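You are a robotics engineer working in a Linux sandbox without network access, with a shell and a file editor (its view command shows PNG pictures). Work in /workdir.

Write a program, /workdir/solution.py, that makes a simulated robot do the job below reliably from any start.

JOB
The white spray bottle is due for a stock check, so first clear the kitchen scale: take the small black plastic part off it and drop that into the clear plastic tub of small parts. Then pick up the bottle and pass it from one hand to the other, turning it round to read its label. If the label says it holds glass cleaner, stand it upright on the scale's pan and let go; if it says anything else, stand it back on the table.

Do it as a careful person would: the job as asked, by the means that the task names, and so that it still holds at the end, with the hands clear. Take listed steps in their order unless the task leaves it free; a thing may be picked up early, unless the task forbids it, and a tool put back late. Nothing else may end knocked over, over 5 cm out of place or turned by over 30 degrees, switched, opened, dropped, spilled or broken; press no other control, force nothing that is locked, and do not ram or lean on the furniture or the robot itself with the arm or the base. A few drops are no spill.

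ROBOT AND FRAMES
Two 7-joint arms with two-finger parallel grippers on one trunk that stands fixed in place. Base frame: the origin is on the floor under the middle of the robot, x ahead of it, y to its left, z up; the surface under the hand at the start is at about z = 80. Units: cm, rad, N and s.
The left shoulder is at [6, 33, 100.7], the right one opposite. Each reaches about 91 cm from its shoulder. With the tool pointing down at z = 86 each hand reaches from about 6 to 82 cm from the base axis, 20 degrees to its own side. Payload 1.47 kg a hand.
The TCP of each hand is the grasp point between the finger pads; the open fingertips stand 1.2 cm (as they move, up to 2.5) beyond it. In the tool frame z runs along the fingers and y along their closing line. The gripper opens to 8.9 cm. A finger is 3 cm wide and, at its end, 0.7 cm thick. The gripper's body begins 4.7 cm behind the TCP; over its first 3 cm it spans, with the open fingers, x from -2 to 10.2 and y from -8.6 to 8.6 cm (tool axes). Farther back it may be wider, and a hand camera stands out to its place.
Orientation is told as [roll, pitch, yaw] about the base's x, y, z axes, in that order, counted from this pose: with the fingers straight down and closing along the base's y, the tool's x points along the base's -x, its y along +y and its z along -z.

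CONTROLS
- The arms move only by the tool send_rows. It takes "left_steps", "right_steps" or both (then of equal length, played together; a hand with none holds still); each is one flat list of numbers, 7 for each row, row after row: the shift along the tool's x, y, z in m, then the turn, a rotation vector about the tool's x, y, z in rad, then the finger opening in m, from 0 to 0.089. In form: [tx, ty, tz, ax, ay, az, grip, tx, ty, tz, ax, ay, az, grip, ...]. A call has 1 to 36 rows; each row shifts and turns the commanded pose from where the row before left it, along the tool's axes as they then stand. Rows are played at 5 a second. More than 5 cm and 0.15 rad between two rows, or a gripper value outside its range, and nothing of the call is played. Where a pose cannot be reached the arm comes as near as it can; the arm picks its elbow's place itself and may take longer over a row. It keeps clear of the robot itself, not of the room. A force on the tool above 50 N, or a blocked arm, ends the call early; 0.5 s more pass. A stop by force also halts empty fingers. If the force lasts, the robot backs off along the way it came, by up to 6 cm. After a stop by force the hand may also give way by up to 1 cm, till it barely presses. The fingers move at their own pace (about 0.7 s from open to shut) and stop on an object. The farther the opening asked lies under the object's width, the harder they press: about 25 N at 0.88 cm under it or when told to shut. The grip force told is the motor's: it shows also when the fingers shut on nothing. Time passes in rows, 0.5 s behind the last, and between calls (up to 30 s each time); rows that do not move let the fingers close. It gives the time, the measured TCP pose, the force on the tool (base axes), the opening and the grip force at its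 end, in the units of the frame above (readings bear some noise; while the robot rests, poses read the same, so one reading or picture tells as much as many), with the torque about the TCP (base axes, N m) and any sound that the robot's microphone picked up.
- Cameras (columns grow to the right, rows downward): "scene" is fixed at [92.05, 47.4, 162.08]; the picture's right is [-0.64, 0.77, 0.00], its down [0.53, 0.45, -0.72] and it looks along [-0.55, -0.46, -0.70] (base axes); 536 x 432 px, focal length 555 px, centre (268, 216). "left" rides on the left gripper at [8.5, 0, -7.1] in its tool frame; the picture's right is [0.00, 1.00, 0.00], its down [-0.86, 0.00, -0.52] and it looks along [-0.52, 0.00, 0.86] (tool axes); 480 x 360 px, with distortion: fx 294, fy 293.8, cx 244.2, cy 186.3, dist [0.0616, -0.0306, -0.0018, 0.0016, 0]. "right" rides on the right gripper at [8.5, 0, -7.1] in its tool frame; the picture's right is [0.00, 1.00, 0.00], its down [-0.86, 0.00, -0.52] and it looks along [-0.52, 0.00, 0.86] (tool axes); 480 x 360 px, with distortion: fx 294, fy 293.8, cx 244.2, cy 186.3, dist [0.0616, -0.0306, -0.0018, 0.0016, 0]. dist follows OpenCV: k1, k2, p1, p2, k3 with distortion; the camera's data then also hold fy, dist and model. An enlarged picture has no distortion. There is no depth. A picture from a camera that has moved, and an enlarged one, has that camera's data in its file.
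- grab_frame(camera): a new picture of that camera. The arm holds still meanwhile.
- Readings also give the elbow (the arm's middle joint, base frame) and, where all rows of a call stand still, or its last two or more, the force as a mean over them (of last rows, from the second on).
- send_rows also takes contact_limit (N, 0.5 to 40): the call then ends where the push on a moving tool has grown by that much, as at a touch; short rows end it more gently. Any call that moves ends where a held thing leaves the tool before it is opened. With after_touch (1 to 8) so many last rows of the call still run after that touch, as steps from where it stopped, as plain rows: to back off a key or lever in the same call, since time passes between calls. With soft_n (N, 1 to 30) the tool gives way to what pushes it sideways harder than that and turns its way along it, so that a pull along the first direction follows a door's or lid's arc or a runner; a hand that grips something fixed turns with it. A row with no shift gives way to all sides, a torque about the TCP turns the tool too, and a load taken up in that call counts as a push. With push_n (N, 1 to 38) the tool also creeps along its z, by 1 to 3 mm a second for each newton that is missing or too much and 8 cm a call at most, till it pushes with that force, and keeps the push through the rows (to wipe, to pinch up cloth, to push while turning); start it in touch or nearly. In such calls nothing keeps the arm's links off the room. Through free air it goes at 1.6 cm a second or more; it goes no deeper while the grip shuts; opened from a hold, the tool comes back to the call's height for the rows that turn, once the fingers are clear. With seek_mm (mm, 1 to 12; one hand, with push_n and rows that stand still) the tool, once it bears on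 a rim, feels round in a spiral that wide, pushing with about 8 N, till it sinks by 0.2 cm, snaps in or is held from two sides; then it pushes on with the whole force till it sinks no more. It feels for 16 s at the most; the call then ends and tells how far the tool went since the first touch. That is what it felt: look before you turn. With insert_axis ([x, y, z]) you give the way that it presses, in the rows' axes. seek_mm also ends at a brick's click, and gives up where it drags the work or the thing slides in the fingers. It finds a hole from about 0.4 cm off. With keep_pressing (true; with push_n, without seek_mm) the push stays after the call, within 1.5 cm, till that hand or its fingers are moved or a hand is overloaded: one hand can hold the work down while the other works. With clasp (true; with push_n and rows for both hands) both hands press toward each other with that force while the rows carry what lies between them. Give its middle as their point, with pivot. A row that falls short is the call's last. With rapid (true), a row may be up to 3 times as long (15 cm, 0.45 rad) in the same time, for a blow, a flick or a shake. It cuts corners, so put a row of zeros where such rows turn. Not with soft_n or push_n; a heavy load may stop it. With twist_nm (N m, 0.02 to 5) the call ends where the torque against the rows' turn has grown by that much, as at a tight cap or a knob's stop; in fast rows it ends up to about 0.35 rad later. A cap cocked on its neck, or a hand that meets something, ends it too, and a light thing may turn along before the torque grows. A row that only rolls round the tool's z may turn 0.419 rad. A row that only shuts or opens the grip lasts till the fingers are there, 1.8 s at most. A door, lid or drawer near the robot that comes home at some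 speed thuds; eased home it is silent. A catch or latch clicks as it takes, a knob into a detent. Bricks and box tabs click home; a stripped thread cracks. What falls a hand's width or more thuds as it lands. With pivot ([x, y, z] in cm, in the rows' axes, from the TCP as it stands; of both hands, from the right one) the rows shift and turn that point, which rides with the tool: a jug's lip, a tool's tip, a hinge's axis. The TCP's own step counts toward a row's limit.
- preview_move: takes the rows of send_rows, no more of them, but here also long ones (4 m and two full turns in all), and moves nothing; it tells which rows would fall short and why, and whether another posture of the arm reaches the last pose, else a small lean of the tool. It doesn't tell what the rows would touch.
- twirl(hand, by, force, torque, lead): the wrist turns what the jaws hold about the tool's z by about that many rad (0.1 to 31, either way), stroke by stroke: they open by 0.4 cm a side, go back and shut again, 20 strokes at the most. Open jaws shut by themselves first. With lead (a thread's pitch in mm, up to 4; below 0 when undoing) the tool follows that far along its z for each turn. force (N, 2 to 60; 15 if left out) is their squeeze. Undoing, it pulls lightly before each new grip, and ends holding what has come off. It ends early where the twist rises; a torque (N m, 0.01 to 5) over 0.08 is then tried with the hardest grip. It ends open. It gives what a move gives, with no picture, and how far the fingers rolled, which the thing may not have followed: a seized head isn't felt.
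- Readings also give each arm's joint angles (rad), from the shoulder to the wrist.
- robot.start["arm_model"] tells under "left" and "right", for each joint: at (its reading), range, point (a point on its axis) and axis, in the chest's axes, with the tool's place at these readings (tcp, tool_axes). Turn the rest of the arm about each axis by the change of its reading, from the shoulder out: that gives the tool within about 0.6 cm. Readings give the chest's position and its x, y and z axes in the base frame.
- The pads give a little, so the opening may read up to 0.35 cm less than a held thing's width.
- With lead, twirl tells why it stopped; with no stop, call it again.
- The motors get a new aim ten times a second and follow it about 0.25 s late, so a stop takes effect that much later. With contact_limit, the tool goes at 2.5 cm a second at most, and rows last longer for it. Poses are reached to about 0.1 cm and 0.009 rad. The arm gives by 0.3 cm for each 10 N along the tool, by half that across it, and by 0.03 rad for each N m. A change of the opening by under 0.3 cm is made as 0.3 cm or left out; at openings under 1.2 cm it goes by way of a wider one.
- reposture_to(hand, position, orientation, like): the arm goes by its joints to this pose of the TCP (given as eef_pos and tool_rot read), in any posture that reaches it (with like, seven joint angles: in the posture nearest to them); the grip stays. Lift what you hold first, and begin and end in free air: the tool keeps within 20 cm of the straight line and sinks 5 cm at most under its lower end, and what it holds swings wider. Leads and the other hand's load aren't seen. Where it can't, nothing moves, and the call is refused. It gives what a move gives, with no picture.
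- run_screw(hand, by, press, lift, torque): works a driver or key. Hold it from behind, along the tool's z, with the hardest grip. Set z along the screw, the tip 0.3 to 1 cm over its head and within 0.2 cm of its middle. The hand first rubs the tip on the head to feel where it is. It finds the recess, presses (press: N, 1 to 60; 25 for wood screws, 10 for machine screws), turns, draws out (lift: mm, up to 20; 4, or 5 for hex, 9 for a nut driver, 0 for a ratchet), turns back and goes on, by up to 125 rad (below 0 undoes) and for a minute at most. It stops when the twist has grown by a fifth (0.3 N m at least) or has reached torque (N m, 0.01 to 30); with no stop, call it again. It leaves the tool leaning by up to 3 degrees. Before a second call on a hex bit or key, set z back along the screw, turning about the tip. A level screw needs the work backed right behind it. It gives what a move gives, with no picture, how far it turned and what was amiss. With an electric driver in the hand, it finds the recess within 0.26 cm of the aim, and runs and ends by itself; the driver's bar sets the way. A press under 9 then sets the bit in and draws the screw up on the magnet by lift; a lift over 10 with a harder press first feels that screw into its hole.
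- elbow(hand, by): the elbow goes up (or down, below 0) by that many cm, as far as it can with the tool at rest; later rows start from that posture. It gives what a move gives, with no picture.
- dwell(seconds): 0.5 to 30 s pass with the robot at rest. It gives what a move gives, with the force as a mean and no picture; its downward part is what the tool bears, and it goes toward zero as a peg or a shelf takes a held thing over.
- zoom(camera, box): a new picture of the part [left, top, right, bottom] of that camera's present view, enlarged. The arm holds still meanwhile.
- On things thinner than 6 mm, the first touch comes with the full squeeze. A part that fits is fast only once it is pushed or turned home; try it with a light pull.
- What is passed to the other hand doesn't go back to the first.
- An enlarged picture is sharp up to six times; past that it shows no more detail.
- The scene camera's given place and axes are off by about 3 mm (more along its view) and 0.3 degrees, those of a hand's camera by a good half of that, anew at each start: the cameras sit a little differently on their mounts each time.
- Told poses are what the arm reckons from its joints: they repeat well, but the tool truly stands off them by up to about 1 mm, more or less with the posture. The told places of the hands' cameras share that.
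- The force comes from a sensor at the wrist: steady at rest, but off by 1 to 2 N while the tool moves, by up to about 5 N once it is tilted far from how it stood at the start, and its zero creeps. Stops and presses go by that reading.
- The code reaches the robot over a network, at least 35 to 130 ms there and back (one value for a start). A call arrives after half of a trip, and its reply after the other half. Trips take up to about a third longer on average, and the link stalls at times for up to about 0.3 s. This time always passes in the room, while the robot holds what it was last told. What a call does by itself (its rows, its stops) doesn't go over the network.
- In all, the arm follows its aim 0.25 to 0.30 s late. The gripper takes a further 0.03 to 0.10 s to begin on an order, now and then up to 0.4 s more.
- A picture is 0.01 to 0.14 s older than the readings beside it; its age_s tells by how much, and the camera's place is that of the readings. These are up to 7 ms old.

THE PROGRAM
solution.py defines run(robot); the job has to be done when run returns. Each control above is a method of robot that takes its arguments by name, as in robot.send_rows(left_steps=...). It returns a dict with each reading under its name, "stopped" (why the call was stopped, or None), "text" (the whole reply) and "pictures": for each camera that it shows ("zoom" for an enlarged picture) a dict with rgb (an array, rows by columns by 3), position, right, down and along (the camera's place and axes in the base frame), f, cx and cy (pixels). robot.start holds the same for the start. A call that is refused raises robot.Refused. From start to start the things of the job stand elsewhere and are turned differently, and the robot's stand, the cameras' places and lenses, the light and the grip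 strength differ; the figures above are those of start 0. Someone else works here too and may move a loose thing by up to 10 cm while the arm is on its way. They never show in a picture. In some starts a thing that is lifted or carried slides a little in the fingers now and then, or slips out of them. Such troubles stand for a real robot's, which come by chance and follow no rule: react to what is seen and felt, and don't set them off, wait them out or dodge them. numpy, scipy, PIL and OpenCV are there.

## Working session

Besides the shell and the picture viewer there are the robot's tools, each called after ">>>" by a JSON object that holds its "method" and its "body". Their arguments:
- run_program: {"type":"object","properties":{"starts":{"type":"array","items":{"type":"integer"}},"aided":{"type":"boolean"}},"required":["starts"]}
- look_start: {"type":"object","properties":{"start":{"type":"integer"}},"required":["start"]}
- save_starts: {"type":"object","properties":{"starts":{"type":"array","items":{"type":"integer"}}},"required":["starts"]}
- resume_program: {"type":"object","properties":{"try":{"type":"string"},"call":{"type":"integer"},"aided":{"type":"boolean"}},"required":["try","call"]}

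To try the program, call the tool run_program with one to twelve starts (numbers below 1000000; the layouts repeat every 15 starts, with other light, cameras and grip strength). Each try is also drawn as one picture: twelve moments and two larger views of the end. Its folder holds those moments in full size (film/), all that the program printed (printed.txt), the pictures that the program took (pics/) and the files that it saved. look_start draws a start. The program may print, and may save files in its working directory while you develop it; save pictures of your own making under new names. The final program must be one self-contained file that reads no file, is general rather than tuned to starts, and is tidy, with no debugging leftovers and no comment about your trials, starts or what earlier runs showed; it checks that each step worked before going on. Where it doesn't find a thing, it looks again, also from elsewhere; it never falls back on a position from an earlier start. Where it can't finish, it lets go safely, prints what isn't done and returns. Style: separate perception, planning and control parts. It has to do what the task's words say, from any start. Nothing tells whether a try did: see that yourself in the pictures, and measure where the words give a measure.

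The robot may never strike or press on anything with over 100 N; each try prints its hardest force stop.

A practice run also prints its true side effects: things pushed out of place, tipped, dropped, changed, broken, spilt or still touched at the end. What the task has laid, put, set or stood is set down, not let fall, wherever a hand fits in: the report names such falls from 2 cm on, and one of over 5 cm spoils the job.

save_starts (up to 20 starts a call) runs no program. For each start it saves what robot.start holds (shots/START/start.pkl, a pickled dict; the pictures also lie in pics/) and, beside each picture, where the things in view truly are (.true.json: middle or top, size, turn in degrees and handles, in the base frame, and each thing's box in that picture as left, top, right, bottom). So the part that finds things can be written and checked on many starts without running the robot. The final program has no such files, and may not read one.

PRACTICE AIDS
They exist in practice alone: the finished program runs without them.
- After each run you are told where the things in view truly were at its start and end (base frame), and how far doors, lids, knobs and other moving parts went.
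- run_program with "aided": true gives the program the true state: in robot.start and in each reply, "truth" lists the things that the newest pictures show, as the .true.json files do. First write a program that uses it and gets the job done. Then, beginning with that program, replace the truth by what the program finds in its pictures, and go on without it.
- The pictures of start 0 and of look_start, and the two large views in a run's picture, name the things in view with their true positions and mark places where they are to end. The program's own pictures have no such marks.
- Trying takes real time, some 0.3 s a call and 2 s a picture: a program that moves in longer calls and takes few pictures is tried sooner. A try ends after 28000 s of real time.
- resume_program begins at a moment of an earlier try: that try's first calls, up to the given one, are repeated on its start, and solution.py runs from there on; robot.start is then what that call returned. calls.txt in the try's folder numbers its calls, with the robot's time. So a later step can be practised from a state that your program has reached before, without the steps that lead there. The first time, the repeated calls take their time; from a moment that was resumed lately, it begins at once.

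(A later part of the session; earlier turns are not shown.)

>>> {"method": "run_program", "body": {"starts": [1000,1001,1002,1003,1004,1005,1006,1007,1008,1009]}}

```text
start 1000: the program ran to its end; ended at 158 s after 74 calls; force stops 0; side effects: none; picture: runs/030_start1000/film.png
truly, at the start (base frame, cm): swivel housing middle [44.2, -19.4, 82.9], turned -62.0 degrees; plastic tub middle [74.2, -2.7, 82.4], turned -137.0 degrees; spray bottle middle [47.0, 11.1, 93.5], turned 92.0 degrees; kitchen scale pan top [49.8, -20.0, 81.8], turned -90.0 degrees; spray bottle trigger middle [47.1, 7.5, 102.5], turned to -0.0 degrees (shut 0.0, open 20.0); kitchen scale tare button middle [39.4, -25.5, 81.9], slid to -0.0 (shut 0.0, open 0.2); kitchen scale middle [48.0, -20.0, 80.9], turned -90.0 degrees; rechargeable battery middle [60.8, 17.6, 82.8], turned -15.0 degrees; rechargeable battery middle [61.0, 19.8, 82.8], turned -38.0 degrees; slotted terminal screw middle [62.7, -37.4, 82.8], turned to 0.0 degrees (shut 0.0, open 340.0); repair form pad middle [62.9, 7.6, 80.3], turned -97.0 degrees; rechargeable battery middle [61.1, 21.9, 82.8], turned -61.0 degrees; radio board middle [63.5, -26.5, 80.9], turned -114.0 degrees; cross-head terminal screw middle [62.3, -40.6, 82.8], turned to 0.0 degrees (shut 0.0, open 340.0); rechargeable battery middle [61.3, 24.1, 82.8], turned -84.0 degrees; lamp driver board middle [62.5, -16.0, 80.9], turned -71.0 degrees
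truly, at the end (base frame, cm): swivel housing middle [75.7, -1.8, 81.5], turned -65.0 degrees; plastic tub middle [74.2, -2.7, 82.4], turned -137.0 degrees; spray bottle middle [49.4, -20.0, 95.3], turned -91.0 degrees; kitchen scale pan top [49.8, -20.0, 81.8], turned -90.0 degrees; terminal block middle [62.5, -39.0, 81.3], turned -97.0 degrees; kitchen scale tare button middle [39.4, -25.5, 81.9], slid to -0.0 (shut 0.0, open 0.2); cleaning brush middle [61.5, -53.0, 81.7], turned -78.0 degrees; kitchen scale middle [48.0, -20.0, 80.9], turned -90.0 degrees; spray bottle trigger middle [49.4, -16.3, 104.3], turned to -0.0 degrees (shut 0.0, open 20.0); radio board middle [63.5, -26.5, 80.9], turned -114.0 degrees; lid middle [71.0, -50.0, 84.7], turned -120.0 degrees; stripped cable end middle [73.1, -35.7, 82.0], turned -70.0 degrees; flux jar middle [71.0, -50.0, 82.5], turned -120.0 degrees; cable lug block middle [74.0, -38.0, 81.2], turned -70.0 degrees; lamp driver board middle [62.5, -16.0, 80.9], turned -71.0 degrees; sooted glass fuse middle [69.6, -20.8, 80.3], turned -55.0 degrees
truly, parts that move: spray bottle trigger turns from 0 (shut) to 20 (open) degrees: -0 at the start, -0 to -0 on the way, -0 at the end; kitchen scale tare button slides from 0 (shut) to 2 (open) mm: -0 at the start, -0 to -0 on the way, -0 at the end; slotted terminal screw turns from 0 (shut) to 340 (open) degrees: 0 at the start, 0 to 0 on the way, 0 at the end; cross-head terminal screw turns from 0 (shut) to 340 (open) degrees: 0 at the start, 0 to 0 on the way, 0 at the end; bit case lid turns from 0 (shut) to 150 (open) degrees: -0 at the start, -0 to -0 on the way, -0 at the end
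The black part is in the tub.
The bottle is passed over. Its label says GLASS CLEANER.
The bottle stands on the scale.

start 1001: the program ran to its end; ended at 141 s after 69 calls; force stops 0; side effects: none; picture: runs/030_start1001/film.png
truly, at the start (base frame, cm): swivel housing middle [51.7, -25.2, 82.9], turned -56.0 degrees; plastic tub middle [74.2, -2.7, 82.4], turned -137.0 degrees; spray bottle middle [50.4, 8.6, 93.5], turned -28.0 degrees; kitchen scale pan top [49.8, -20.0, 81.8], turned -90.0 degrees; spray bottle trigger middle [47.1, 10.3, 102.5], turned to -0.0 degrees (shut 0.0, open 20.0); kitchen scale tare button middle [39.4, -25.5, 81.9], slid to -0.0 (shut 0.0, open 0.2); kitchen scale middle [48.0, -20.0, 80.9], turned -90.0 degrees; slotted terminal screw middle [62.7, -37.4, 82.8], turned to 0.0 degrees (shut 0.0, open 340.0); radio board middle [63.5, -26.5, 80.9], turned -114.0 degrees; cross-head terminal screw middle [62.3, -40.6, 82.8], turned to 0.0 degrees (shut 0.0, open 340.0); terminal block middle [62.5, -39.0, 81.3], turned -97.0 degrees; lamp driver board middle [62.5, -16.0, 80.9], turned -71.0 degrees; rechargeable battery middle [60.8, 17.6, 82.8], turned -15.0 degrees; rechargeable battery middle [61.0, 19.8, 82.8], turned -38.0 degrees; rechargeable battery middle [61.1, 21.9, 82.8], turned -61.0 degrees; rechargeable battery middle [61.3, 24.1, 82.8], turned -84.0 degrees
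truly, at the end (base frame, cm): swivel housing middle [75.7, -1.8, 81.5], turned -56.0 degrees; plastic tub middle [74.2, -2.7, 82.4], turned -137.0 degrees; spray bottle middle [49.4, -19.6, 95.3], turned -89.0 degrees; terminal block middle [62.5, -39.0, 81.3], turned -97.0 degrees; kitchen scale tare button middle [39.4, -25.5, 81.9], slid to -0.0 (shut 0.0, open 0.2); kitchen scale middle [48.0, -20.0, 80.9], turned -90.0 degrees; radio board middle [63.5, -26.5, 80.9], turned -114.0 degrees; cleaning brush middle [61.5, -53.0, 81.7], turned -78.0 degrees; spray bottle trigger middle [49.3, -16.0, 104.3], turned to -0.0 degrees (shut 0.0, open 20.0); lid middle [71.0, -50.0, 84.7], turned -120.0 degrees; flux jar middle [71.0, -50.0, 82.5], turned -120.0 degrees; cable lug block middle [74.0, -38.0, 81.2], turned -70.0 degrees; lamp driver board middle [62.5, -16.0, 80.9], turned -71.0 degrees; sooted glass fuse middle [69.6, -20.8, 80.3], turned -55.0 degrees; test lead middle [81.3, -56.5, 80.5]; test lead middle [82.7, -57.3, 80.5]
truly, parts that move: spray bottle trigger turns from 0 (shut) to 20 (open) degrees: -0 at the start, -0 to -0 on the way, -0 at the end; kitchen scale tare button slides from 0 (shut) to 2 (open) mm: -0 at the start, -0 to -0 on the way, -0 at the end; slotted terminal screw turns from 0 (shut) to 340 (open) degrees: 0 at the start, 0 to 0 on the way, 0 at the end; cross-head terminal screw turns from 0 (shut) to 340 (open) degrees: 0 at the start, 0 to 0 on the way, 0 at the end; pouch zip slides from 0 (shut) to 110 (open) mm: 0 at the start, 0 to 0 on the way, 0 at the end; bit case lid turns from 0 (shut) to 150 (open) degrees: -0 at the start, -0 to -0 on the way, -0 at the end; tool pouch lid turns from 0 (shut) to 160 (open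) degrees: -0 at the start, -0 to -0 on the way, -0 at the end
The black part is in the tub.
The bottle is passed over. Its label says GLASS CLEANER.
The bottle stands on the scale.

start 1002: the program ran to its end; ended at 153 s after 77 calls; force stops 0; side effects: none; picture: runs/030_start1002/film.png
truly, at the start (base frame, cm): swivel housing middle [54.3, -19.6, 82.9], turned 91.0 degrees; plastic tub middle [74.2, -2.7, 82.4], turned -137.0 degrees; spray bottle middle [38.9, 1.6, 93.5], turned -152.0 degrees; kitchen scale pan top [49.8, -20.0, 81.8], turned -90.0 degrees; spray bottle trigger middle [42.2, 3.3, 102.5], turned to -0.0 degrees (shut 0.0, open 20.0); kitchen scale tare button middle [39.4, -25.5, 81.9], slid to -0.0 (shut 0.0, open 0.2); kitchen scale middle [48.0, -20.0, 80.9], turned -90.0 degrees; rechargeable battery middle [60.8, 17.6, 82.8], turned -15.0 degrees; rechargeable battery middle [61.0, 19.8, 82.8], turned -38.0 degrees; repair form pad middle [62.9, 7.6, 80.3], turned -97.0 degrees; rechargeable battery middle [61.1, 21.9, 82.8], turned -61.0 degrees; rechargeable battery middle [61.3, 24.1, 82.8], turned -84.0 degrees; lamp driver board middle [62.5, -16.0, 80.9], turned -71.0 degrees; rechargeable battery middle [61.4, 26.2, 82.8], turned -107.0 degrees; radio board middle [63.5, -26.5, 80.9], turned -114.0 degrees; battery rack middle [61.2, 23.0, 80.8], turned -94.0 degrees
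truly, at the end (base frame, cm): swivel housing middle [75.5, -1.4, 81.5], turned 87.0 degrees; plastic tub middle [74.2, -2.7, 82.4], turned -137.0 degrees; spray bottle middle [49.6, -19.9, 95.3], turned -88.0 degrees; kitchen scale pan top [49.8, -20.0, 81.8], turned -90.0 degrees; cross-head terminal screw middle [62.3, -40.6, 82.8], turned to 0.0 degrees (shut 0.0, open 340.0); slotted terminal screw middle [62.7, -37.4, 82.8], turned to 0.0 degrees (shut 0.0, open 340.0); terminal block middle [62.5, -39.0, 81.3], turned -97.0 degrees; kitchen scale tare button middle [39.4, -25.5, 81.9], slid to -0.0 (shut 0.0, open 0.2); cleaning brush middle [61.5, -53.0, 81.7], turned -78.0 degrees; kitchen scale middle [48.0, -20.0, 80.9], turned -90.0 degrees; spray bottle trigger middle [49.5, -16.2, 104.3], turned to -0.0 degrees (shut 0.0, open 20.0); radio board middle [63.5, -26.5, 80.9], turned -114.0 degrees; lid middle [71.0, -50.0, 84.7], turned -120.0 degrees; stripped cable end middle [73.1, -35.7, 82.0], turned -70.0 degrees; flux jar middle [71.0, -50.0, 82.5], turned -120.0 degrees; cable lug block middle [74.0, -38.0, 81.2], turned -70.0 degrees
truly, parts that move: spray bottle trigger turns from 0 (shut) to 20 (open) degrees: -0 at the start, -0 to -0 on the way, -0 at the end; kitchen scale tare button slides from 0 (shut) to 2 (open) mm: -0 at the start, -0 to -0 on the way, -0 at the end; slotted terminal screw turns from 0 (shut) to 340 (open) degrees: 0 at the start, 0 to 0 on the way, 0 at the end; cross-head terminal screw turns from 0 (shut) to 340 (open) degrees: 0 at the start, 0 to 0 on the way, 0 at the end; bit case lid turns from 0 (shut) to 150 (open) degrees: -0 at the start, -0 to -0 on the way, -0 at the end
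The black part is not between the fingers; looking again.
The black part is in the tub.
The bottle is passed over. Its label says GLASS CLEANER.
The bottle stands on the scale.

start 1003: the program ran to its end; ended at 141 s after 72 calls; force stops 0; side effects: none; picture: runs/030_start1003/film.png
truly, at the start (base frame, cm): swivel housing middle [53.2, -8.0, 82.9], turned 92.0 degrees; plastic tub middle [74.2, 7.3, 82.4], turned -137.0 degrees; spray bottle middle [48.0, 8.4, 93.5], turned -78.0 degrees; kitchen scale pan top [49.8, -10.0, 81.8], turned -90.0 degrees; spray bottle trigger middle [47.3, 12.0, 102.5], turned to -0.0 degrees (shut 0.0, open 20.0); kitchen scale tare button middle [39.4, -15.5, 81.9], slid to -0.0 (shut 0.0, open 0.2); kitchen scale middle [48.0, -10.0, 80.9], turned -90.0 degrees; lamp driver board middle [62.5, -6.0, 80.9], turned -71.0 degrees; radio board middle [63.5, -16.5, 80.9], turned -114.0 degrees; slotted terminal screw middle [62.7, -27.4, 82.8], turned to 0.0 degrees (shut 0.0, open 340.0); cross-head terminal screw middle [62.3, -30.6, 82.8], turned to 0.0 degrees (shut 0.0, open 340.0); terminal block middle [62.5, -29.0, 81.3], turned -97.0 degrees
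truly, at the end (base frame, cm): swivel housing middle [75.8, 8.4, 81.5], turned 97.0 degrees; plastic tub middle [74.2, 7.3, 82.4], turned -137.0 degrees; spray bottle middle [49.6, -9.6, 95.3], turned -91.0 degrees; slotted terminal screw middle [62.7, -27.4, 82.8], turned to 0.0 degrees (shut 0.0, open 340.0); terminal block middle [62.5, -29.0, 81.3], turned -97.0 degrees; kitchen scale tare button middle [39.4, -15.5, 81.9], slid to -0.0 (shut 0.0, open 0.2); kitchen scale middle [48.0, -10.0, 80.9], turned -90.0 degrees; spray bottle trigger middle [49.7, -6.0, 104.3], turned to -0.0 degrees (shut 0.0, open 20.0); radio board middle [63.5, -16.5, 80.9], turned -114.0 degrees; cleaning brush middle [61.5, -43.0, 81.7], turned -78.0 degrees; lid middle [71.0, -40.0, 84.7], turned -120.0 degrees; stripped cable end middle [73.1, -25.7, 82.0], turned -70.0 degrees; flux jar middle [71.0, -40.0, 82.5], turned -120.0 degrees; cable lug block middle [74.0, -28.0, 81.2], turned -70.0 degrees; lamp driver board middle [62.5, -6.0, 80.9], turned -71.0 degrees; sooted glass fuse middle [69.6, -10.8, 80.3], turned -55.0 degrees
truly, parts that move: spray bottle trigger turns from 0 (shut) to 20 (open) degrees: -0 at the start, -0 to -0 on the way, -0 at the end; kitchen scale tare button slides from 0 (shut) to 2 (open) mm: -0 at the start, -0 to -0 on the way, -0 at the end; slotted terminal screw turns from 0 (shut) to 340 (open) degrees: 0 at the start, 0 to 0 on the way, 0 at the end; cross-head terminal screw turns from 0 (shut) to 340 (open) degrees: 0 at the start, 0 to 0 on the way, 0 at the end; bit case lid turns from 0 (shut) to 150 (open) degrees: -0 at the start, -0 to -0 on the way, -0 at the end; bit case latch turns from 0 (shut) to 75 (open) degrees: 0 at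 the start, 0 to 0 on the way, 0 at the end
The black part is in the tub.
The bottle is passed over. Its label says GLASS CLEANER.
The bottle stands on the scale.

start 1004: the program ran to its end; ended at 154 s after 73 calls; force stops 0; side effects: none; picture: runs/030_start1004/film.png
truly, at the start (base frame, cm): swivel housing middle [43.8, -12.7, 82.9], turned 108.0 degrees; plastic tub middle [74.2, 7.3, 82.4], turned -137.0 degrees; spray bottle middle [47.5, 20.2, 93.5], turned 133.0 degrees; kitchen scale pan top [49.8, -10.0, 81.8], turned -90.0 degrees; spray bottle trigger middle [50.0, 17.5, 102.5], turned to -0.0 degrees (shut 0.0, open 20.0); kitchen scale tare button middle [39.4, -15.5, 81.9], slid to -0.0 (shut 0.0, open 0.2); kitchen scale middle [48.0, -10.0, 80.9], turned -90.0 degrees; slotted terminal screw middle [62.7, -27.4, 82.8], turned to 0.0 degrees (shut 0.0, open 340.0); cross-head terminal screw middle [62.3, -30.6, 82.8], turned to 0.0 degrees (shut 0.0, open 340.0); radio board middle [63.5, -16.5, 80.9], turned -114.0 degrees; terminal block middle [62.5, -29.0, 81.3], turned -97.0 degrees; lamp driver board middle [62.5, -6.0, 80.9], turned -71.0 degrees; rechargeable battery middle [60.8, 27.6, 82.8], turned -15.0 degrees; cleaning brush middle [61.5, -43.0, 81.7], turned -78.0 degrees; rechargeable battery middle [61.0, 29.8, 82.8], turned -38.0 degrees; sooted glass fuse middle [69.6, -10.8, 80.3], turned -55.0 degrees
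truly, at the end (base frame, cm): swivel housing middle [75.9, 8.8, 81.5], turned 103.0 degrees; plastic tub middle [74.2, 7.3, 82.4], turned -137.0 degrees; spray bottle middle [49.9, -9.2, 95.3], turned -90.0 degrees; kitchen scale pan top [49.8, -10.0, 81.8], turned -90.0 degrees; terminal block middle [62.5, -29.0, 81.3], turned -97.0 degrees; kitchen scale tare button middle [39.4, -15.5, 81.9], slid to -0.0 (shut 0.0, open 0.2); cleaning brush middle [61.5, -43.0, 81.7], turned -78.0 degrees; radio board middle [63.5, -16.5, 80.9], turned -114.0 degrees; kitchen scale middle [48.0, -10.0, 80.9], turned -90.0 degrees; spray bottle trigger middle [49.9, -5.6, 104.3], turned to -0.0 degrees (shut 0.0, open 20.0); lid middle [71.0, -40.0, 84.7], turned -120.0 degrees; flux jar middle [71.0, -40.0, 82.5], turned -120.0 degrees; cable lug block middle [74.0, -28.0, 81.2], turned -70.0 degrees; lamp driver board middle [62.5, -6.0, 80.9], turned -71.0 degrees; sooted glass fuse middle [69.6, -10.8, 80.3], turned -55.0 degrees; test lead middle [81.3, -46.5, 80.5]
truly, parts that move: spray bottle trigger turns from 0 (shut) to 20 (open) degrees: -0 at the start, -0 to -0 on the way, -0 at the end; kitchen scale tare button slides from 0 (shut) to 2 (open) mm: -0 at the start, -0 to -0 on the way, -0 at the end; slotted terminal screw turns from 0 (shut) to 340 (open) degrees: 0 at the start, 0 to 0 on the way, 0 at the end; cross-head terminal screw turns from 0 (shut) to 340 (open) degrees: 0 at the start, 0 to 0 on the way, 0 at the end; bit case lid turns from 0 (shut) to 150 (open) degrees: -0 at the start, -0 to -0 on the way, -0 at the end; bit case latch turns from 0 (shut) to 75 (open) degrees: 0 at the start, 0 to 0 on the way, 0 at the end; tool pouch lid turns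 from 0 (shut) to 160 (open) degrees: -0 at the start, -0 to -0 on the way, -0 at the end
The black part is in the tub.
The bottle is passed over. Its label says GLASS CLEANER.
The bottle stands on the scale.

start 1005: the program ran to its end; ended at 154 s after 73 calls; force stops 0; side effects: none; picture: runs/030_start1005/film.png
truly, at the start (base frame, cm): swivel housing middle [47.7, -18.8, 82.9], turned -74.0 degrees; plastic tub middle [74.2, 2.3, 82.4], turned -137.0 degrees; spray bottle middle [49.8, 29.1, 93.5], turned 121.0 degrees; kitchen scale pan top [49.8, -15.0, 81.8], turned -90.0 degrees; spray bottle trigger middle [51.7, 25.9, 102.5], turned to -0.0 degrees (shut 0.0, open 20.0); kitchen scale tare button middle [39.4, -20.5, 81.9], slid to -0.0 (shut 0.0, open 0.2); kitchen scale middle [48.0, -15.0, 80.9], turned -90.0 degrees; slotted terminal screw middle [62.7, -32.4, 82.8], turned to 0.0 degrees (shut 0.0, open 340.0); radio board middle [63.5, -21.5, 80.9], turned -114.0 degrees; cross-head terminal screw middle [62.3, -35.6, 82.8], turned to 0.0 degrees (shut 0.0, open 340.0); lamp driver board middle [62.5, -11.0, 80.9], turned -71.0 degrees; terminal block middle [62.5, -34.0, 81.3], turned -97.0 degrees; rechargeable battery middle [60.8, 22.6, 82.8], turned -15.0 degrees; rechargeable battery middle [61.0, 24.8, 82.8], turned -38.0 degrees; rechargeable battery middle [61.1, 26.9, 82.8], turned -61.0 degrees; rechargeable battery middle [61.3, 29.1, 82.8], turned -84.0 degrees
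truly, at the end (base frame, cm): swivel housing middle [76.1, 3.5, 81.5], turned -62.0 degrees; plastic tub middle [74.2, 2.3, 82.4], turned -137.0 degrees; spray bottle middle [49.8, -14.9, 95.3], turned -91.0 degrees; kitchen scale pan top [49.8, -15.0, 81.8], turned -90.0 degrees; terminal block middle [62.5, -34.0, 81.3], turned -97.0 degrees; kitchen scale tare button middle [39.4, -20.5, 81.9], slid to -0.0 (shut 0.0, open 0.2); cleaning brush middle [61.5, -48.0, 81.7], turned -78.0 degrees; kitchen scale middle [48.0, -15.0, 80.9], turned -90.0 degrees; radio board middle [63.5, -21.5, 80.9], turned -114.0 degrees; spray bottle trigger middle [49.8, -11.2, 104.3], turned to -0.0 degrees (shut 0.0, open 20.0); lid middle [71.0, -45.0, 84.7], turned -120.0 degrees; stripped cable end middle [73.1, -30.7, 82.0], turned -70.0 degrees; flux jar middle [71.0, -45.0, 82.5], turned -120.0 degrees; cable lug block middle [74.0, -33.0, 81.2], turned -70.0 degrees; lamp driver board middle [62.5, -11.0, 80.9], turned -71.0 degrees; sooted glass fuse middle [69.6, -15.8, 80.3], turned -55.0 degrees
truly, parts that move: spray bottle trigger turns from 0 (shut) to 20 (open) degrees: -0 at the start, -0 to -0 on the way, -0 at the end; kitchen scale tare button slides from 0 (shut) to 2 (open) mm: -0 at the start, -0 to -0 on the way, -0 at the end; slotted terminal screw turns from 0 (shut) to 340 (open) degrees: 0 at the start, 0 to 0 on the way, 0 at the end; cross-head terminal screw turns from 0 (shut) to 340 (open) degrees: 0 at the start, 0 to 0 on the way, 0 at the end; bit case lid turns from 0 (shut) to 150 (open) degrees: -0 at the start, -0 to -0 on the way, -0 at the end; bit case latch turns from 0 (shut) to 75 (open) degrees: 0 at the start, 0 to 0 on the way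, 0 at the end; pouch zip slides from 0 (shut) to 110 (open) mm: 0 at the start, 0 to 0 on the way, 0 at the end
The black part is in the tub.
The bottle is passed over. Its label says GLASS CLEANER.
The bottle stands on the scale.

start 1006: the program ran to its end; ended at 138 s after 71 calls; force stops 0; side effects: none; picture: runs/030_start1006/film.png
truly, at the start (base frame, cm): swivel housing middle [53.0, -5.0, 82.9], turned 84.0 degrees; plastic tub middle [74.2, 7.3, 82.4], turned -137.0 degrees; spray bottle middle [41.6, 10.3, 93.5], turned -57.0 degrees; kitchen scale pan top [49.8, -10.0, 81.8], turned -90.0 degrees; spray bottle trigger middle [39.6, 13.4, 102.5], turned to -0.0 degrees (shut 0.0, open 20.0); kitchen scale tare button middle [39.4, -15.5, 81.9], slid to -0.0 (shut 0.0, open 0.2); kitchen scale middle [48.0, -10.0, 80.9], turned -90.0 degrees; rechargeable battery middle [60.8, 27.6, 82.8], turned -15.0 degrees; radio board middle [63.5, -16.5, 80.9], turned -114.0 degrees; rechargeable battery middle [61.0, 29.8, 82.8], turned -38.0 degrees; lamp driver board middle [62.5, -6.0, 80.9], turned -71.0 degrees; slotted terminal screw middle [62.7, -27.4, 82.8], turned to 0.0 degrees (shut 0.0, open 340.0); repair form pad middle [62.9, 17.6, 80.3], turned -97.0 degrees; rechargeable battery middle [61.1, 31.9, 82.8], turned -61.0 degrees; cross-head terminal screw middle [62.3, -30.6, 82.8], turned to 0.0 degrees (shut 0.0, open 340.0); rechargeable battery middle [61.3, 34.1, 82.8], turned -84.0 degrees
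truly, at the end (base frame, cm): swivel housing middle [75.8, 8.9, 81.5], turned 90.0 degrees; plastic tub middle [74.2, 7.3, 82.4], turned -137.0 degrees; spray bottle middle [49.8, -10.0, 95.3], turned -89.0 degrees; kitchen scale pan top [49.8, -10.0, 81.8], turned -90.0 degrees; terminal block middle [62.5, -29.0, 81.3], turned -97.0 degrees; kitchen scale tare button middle [39.4, -15.5, 81.9], slid to -0.0 (shut 0.0, open 0.2); cleaning brush middle [61.5, -43.0, 81.7], turned -78.0 degrees; radio board middle [63.5, -16.5, 80.9], turned -114.0 degrees; kitchen scale middle [48.0, -10.0, 80.9], turned -90.0 degrees; spray bottle trigger middle [49.8, -6.4, 104.3], turned to -0.0 degrees (shut 0.0, open 20.0); lid middle [71.0, -40.0, 84.7], turned -120.0 degrees; stripped cable end middle [73.1, -25.7, 82.0], turned -70.0 degrees; flux jar middle [71.0, -40.0, 82.5], turned -120.0 degrees; cable lug block middle [74.0, -28.0, 81.2], turned -70.0 degrees; lamp driver board middle [62.5, -6.0, 80.9], turned -71.0 degrees; sooted glass fuse middle [69.6, -10.8, 80.3], turned -55.0 degrees
truly, parts that move: spray bottle trigger turns from 0 (shut) to 20 (open) degrees: -0 at the start, -0 to -0 on the way, -0 at the end; kitchen scale tare button slides from 0 (shut) to 2 (open) mm: -0 at the start, -0 to -0 on the way, -0 at the end; slotted terminal screw turns from 0 (shut) to 340 (open) degrees: 0 at the start, 0 to 0 on the way, 0 at the end; cross-head terminal screw turns from 0 (shut) to 340 (open) degrees: 0 at the start, 0 to 0 on the way, 0 at the end; bit case lid turns from 0 (shut) to 150 (open) degrees: -0 at the start, -0 to -0 on the way, -0 at the end; pouch zip slides from 0 (shut) to 110 (open) mm: 0 at the start, 0 to 0 on the way, 0 at the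 end
The black part is in the tub.
The bottle is passed over. Its label says GLASS CLEANER.
The bottle stands on the scale.

start 1007: the program ran to its end; ended at 139 s after 72 calls; force stops 0; side effects: none; picture: runs/030_start1007/film.png
truly, at the start (base frame, cm): swivel housing middle [49.0, -20.9, 82.9], turned -60.0 degrees; plastic tub middle [74.2, 2.3, 82.4], turned -137.0 degrees; spray bottle middle [37.8, 7.9, 93.5], turned -22.0 degrees; kitchen scale pan top [49.8, -15.0, 81.8], turned -90.0 degrees; spray bottle trigger middle [34.4, 9.2, 102.5], turned to -0.0 degrees (shut 0.0, open 20.0); kitchen scale tare button middle [39.4, -20.5, 81.9], slid to -0.0 (shut 0.0, open 0.2); kitchen scale middle [48.0, -15.0, 80.9], turned -90.0 degrees; slotted terminal screw middle [62.7, -32.4, 82.8], turned to 0.0 degrees (shut 0.0, open 340.0); cross-head terminal screw middle [62.3, -35.6, 82.8], turned to 0.0 degrees (shut 0.0, open 340.0); radio board middle [63.5, -21.5, 80.9], turned -114.0 degrees; terminal block middle [62.5, -34.0, 81.3], turned -97.0 degrees; lamp driver board middle [62.5, -11.0, 80.9], turned -71.0 degrees; rechargeable battery middle [60.8, 22.6, 82.8], turned -15.0 degrees; cleaning brush middle [61.5, -48.0, 81.7], turned -78.0 degrees; rechargeable battery middle [61.0, 24.8, 82.8], turned -38.0 degrees; rechargeable battery middle [61.1, 26.9, 82.8], turned -61.0 degrees
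truly, at the end (base frame, cm): swivel housing middle [76.2, 3.3, 81.5], turned -59.0 degrees; plastic tub middle [74.2, 2.3, 82.4], turned -137.0 degrees; spray bottle middle [49.5, -14.7, 95.3], turned -90.0 degrees; terminal block middle [62.5, -34.0, 81.3], turned -97.0 degrees; kitchen scale tare button middle [39.4, -20.5, 81.9], slid to -0.0 (shut 0.0, open 0.2); kitchen scale middle [48.0, -15.0, 80.9], turned -90.0 degrees; cleaning brush middle [61.5, -48.0, 81.7], turned -78.0 degrees; radio board middle [63.5, -21.5, 80.9], turned -114.0 degrees; spray bottle trigger middle [49.5, -11.1, 104.3], turned to -0.0 degrees (shut 0.0, open 20.0); lid middle [71.0, -45.0, 84.7], turned -120.0 degrees; stripped cable end middle [73.1, -30.7, 82.0], turned -70.0 degrees; flux jar middle [71.0, -45.0, 82.5], turned -120.0 degrees; cable lug block middle [74.0, -33.0, 81.2], turned -70.0 degrees; lamp driver board middle [62.5, -11.0, 80.9], turned -71.0 degrees; sooted glass fuse middle [69.6, -15.8, 80.3], turned -55.0 degrees; test lead middle [81.3, -51.5, 80.5]
truly, parts that move: spray bottle trigger turns from 0 (shut) to 20 (open) degrees: -0 at the start, -0 to -0 on the way, -0 at the end; kitchen scale tare button slides from 0 (shut) to 2 (open) mm: -0 at the start, -0 to -0 on the way, -0 at the end; slotted terminal screw turns from 0 (shut) to 340 (open) degrees: 0 at the start, 0 to 0 on the way, 0 at the end; cross-head terminal screw turns from 0 (shut) to 340 (open) degrees: 0 at the start, 0 to 0 on the way, 0 at the end; bit case lid turns from 0 (shut) to 150 (open) degrees: -0 at the start, -0 to -0 on the way, -0 at the end; bit case latch turns from 0 (shut) to 75 (open) degrees: 0 at the start, 0 to 0 on the way, 0 at the end; pouch zip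 slides from 0 (shut) to 110 (open) mm: 0 at the start, 0 to 0 on the way, 0 at the end
The black part is in the tub.
The bottle is passed over. Its label says GLASS CLEANER.
The bottle stands on the scale.

start 1008: the program ran to its end; ended at 149 s after 79 calls; force stops 0; side effects: none; picture: runs/030_start1008/film.png
truly, at the start (base frame, cm): swivel housing middle [39.7, -13.6, 82.9], turned -111.0 degrees; plastic tub middle [69.2, 7.3, 82.4], turned -137.0 degrees; spray bottle middle [43.8, 9.1, 93.5], turned 67.0 degrees; kitchen scale pan top [44.8, -10.0, 81.8], turned -90.0 degrees; spray bottle trigger middle [42.4, 5.7, 102.5], turned to -0.0 degrees (shut 0.0, open 20.0); kitchen scale tare button middle [34.4, -15.5, 81.9], slid to -0.0 (shut 0.0, open 0.2); kitchen scale middle [43.0, -10.0, 80.9], turned -90.0 degrees; rechargeable battery middle [55.8, 27.6, 82.8], turned -15.0 degrees; radio board middle [58.5, -16.5, 80.9], turned -114.0 degrees; slotted terminal screw middle [57.7, -27.4, 82.8], turned to 0.0 degrees (shut 0.0, open 340.0); rechargeable battery middle [56.0, 29.8, 82.8], turned -38.0 degrees; lamp driver board middle [57.5, -6.0, 80.9], turned -71.0 degrees; repair form pad middle [57.9, 17.6, 80.3], turned -97.0 degrees; cross-head terminal screw middle [57.3, -30.6, 82.8], turned to 0.0 degrees (shut 0.0, open 340.0); rechargeable battery middle [56.1, 31.9, 82.8], turned -61.0 degrees; terminal block middle [57.5, -29.0, 81.3], turned -97.0 degrees
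truly, at the end (base frame, cm): swivel housing middle [70.6, 8.4, 81.5], turned -95.0 degrees; plastic tub middle [69.2, 7.3, 82.4], turned -137.0 degrees; spray bottle middle [44.4, -10.1, 95.3], turned -91.0 degrees; kitchen scale pan top [44.8, -10.0, 81.8], turned -90.0 degrees; terminal block middle [57.5, -29.0, 81.3], turned -97.0 degrees; kitchen scale tare button middle [34.4, -15.5, 81.9], slid to -0.0 (shut 0.0, open 0.2); cleaning brush middle [56.5, -43.0, 81.7], turned -78.0 degrees; kitchen scale middle [43.0, -10.0, 80.9], turned -90.0 degrees; radio board middle [58.5, -16.5, 80.9], turned -114.0 degrees; spray bottle trigger middle [44.4, -6.5, 104.3], turned to -0.0 degrees (shut 0.0, open 20.0); lid middle [66.0, -40.0, 84.7], turned -120.0 degrees; stripped cable end middle [68.1, -25.7, 82.0], turned -70.0 degrees; flux jar middle [66.0, -40.0, 82.5], turned -120.0 degrees; cable lug block middle [69.0, -28.0, 81.2], turned -70.0 degrees; lamp driver board middle [57.5, -6.0, 80.9], turned -71.0 degrees; sooted glass fuse middle [64.6, -10.8, 80.3], turned -55.0 degrees
truly, parts that move: spray bottle trigger turns from 0 (shut) to 20 (open) degrees: -0 at the start, -0 to -0 on the way, -0 at the end; kitchen scale tare button slides from 0 (shut) to 2 (open) mm: -0 at the start, -0 to -0 on the way, -0 at the end; slotted terminal screw turns from 0 (shut) to 340 (open) degrees: 0 at the start, 0 to 0 on the way, 0 at the end; cross-head terminal screw turns from 0 (shut) to 340 (open) degrees: 0 at the start, 0 to 0 on the way, 0 at the end; pouch zip slides from 0 (shut) to 110 (open) mm: 0 at the start, 0 to 0 on the way, 0 at the end; bit case lid turns from 0 (shut) to 150 (open) degrees: -0 at the start, -0 to -0 on the way, -0 at the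 end
The black part is not between the fingers; looking again.
The black part is in the tub.
The bottle is passed over. Its label says GLASS CLEANER.
The bottle stands on the scale.

start 1009: the program ran to its end; ended at 162 s after 89 calls; force stops 0; side effects: none; picture: runs/030_start1009/film.png
truly, at the start (base frame, cm): swivel housing middle [52.8, -20.2, 82.9], turned 141.0 degrees; plastic tub middle [74.2, 2.3, 82.4], turned -137.0 degrees; spray bottle middle [47.6, 6.8, 93.5], turned -112.0 degrees; kitchen scale pan top [49.8, -15.0, 81.8], turned -90.0 degrees; spray bottle trigger middle [48.9, 10.2, 102.5], turned to -0.0 degrees (shut 0.0, open 20.0); kitchen scale tare button middle [39.4, -20.5, 81.9], slid to -0.0 (shut 0.0, open 0.2); kitchen scale middle [48.0, -15.0, 80.9], turned -90.0 degrees; rechargeable battery middle [60.8, 22.6, 82.8], turned -15.0 degrees; rechargeable battery middle [61.0, 24.8, 82.8], turned -38.0 degrees; rechargeable battery middle [61.1, 26.9, 82.8], turned -61.0 degrees; repair form pad middle [62.9, 12.6, 80.3], turned -97.0 degrees; rechargeable battery middle [61.3, 29.1, 82.8], turned -84.0 degrees; rechargeable battery middle [61.4, 31.2, 82.8], turned -107.0 degrees
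truly, at the end (base frame, cm): swivel housing middle [75.6, 3.3, 81.5], turned 120.0 degrees; plastic tub middle [74.2, 2.3, 82.4], turned -137.0 degrees; spray bottle middle [49.7, -14.6, 95.3], turned -92.0 degrees; kitchen scale pan top [49.8, -15.0, 81.8], turned -90.0 degrees; terminal block middle [62.5, -34.0, 81.3], turned -97.0 degrees; kitchen scale tare button middle [39.4, -20.5, 81.9], slid to -0.0 (shut 0.0, open 0.2); kitchen scale middle [48.0, -15.0, 80.9], turned -90.0 degrees; radio board middle [63.5, -21.5, 80.9], turned -114.0 degrees; cleaning brush middle [61.5, -48.0, 81.7], turned -78.0 degrees; spray bottle trigger middle [49.8, -11.0, 104.3], turned to -0.0 degrees (shut 0.0, open 20.0); lid middle [71.0, -45.0, 84.7], turned -120.0 degrees; stripped cable end middle [73.1, -30.7, 82.0], turned -70.0 degrees; flux jar middle [71.0, -45.0, 82.5], turned -120.0 degrees; cable lug block middle [74.0, -33.0, 81.2], turned -70.0 degrees; lamp driver board middle [62.5, -11.0, 80.9], turned -71.0 degrees; sooted glass fuse middle [69.6, -15.8, 80.3], turned -55.0 degrees
truly, parts that move: spray bottle trigger turns from 0 (shut) to 20 (open) degrees: -0 at the start, -0 to -0 on the way, -0 at the end; kitchen scale tare button slides from 0 (shut) to 2 (open) mm: -0 at the start, -0 to -0 on the way, -0 at the end; slotted terminal screw turns from 0 (shut) to 340 (open) degrees: 0 at the start, 0 to 0 on the way, 0 at the end; cross-head terminal screw turns from 0 (shut) to 340 (open) degrees: 0 at the start, 0 to 0 on the way, 0 at the end; bit case lid turns from 0 (shut) to 150 (open) degrees: -0 at the start, -0 to -0 on the way, -0 at the end; bit case latch turns from 0 (shut) to 75 (open) degrees: 0 at the start, 0 to 0 on the way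, 0 at the end
The black part is in the tub.
Setback: the left hand bears no load.
The bottle is passed over. Its label says GLASS CLEANER.
The bottle stands on the scale.
```

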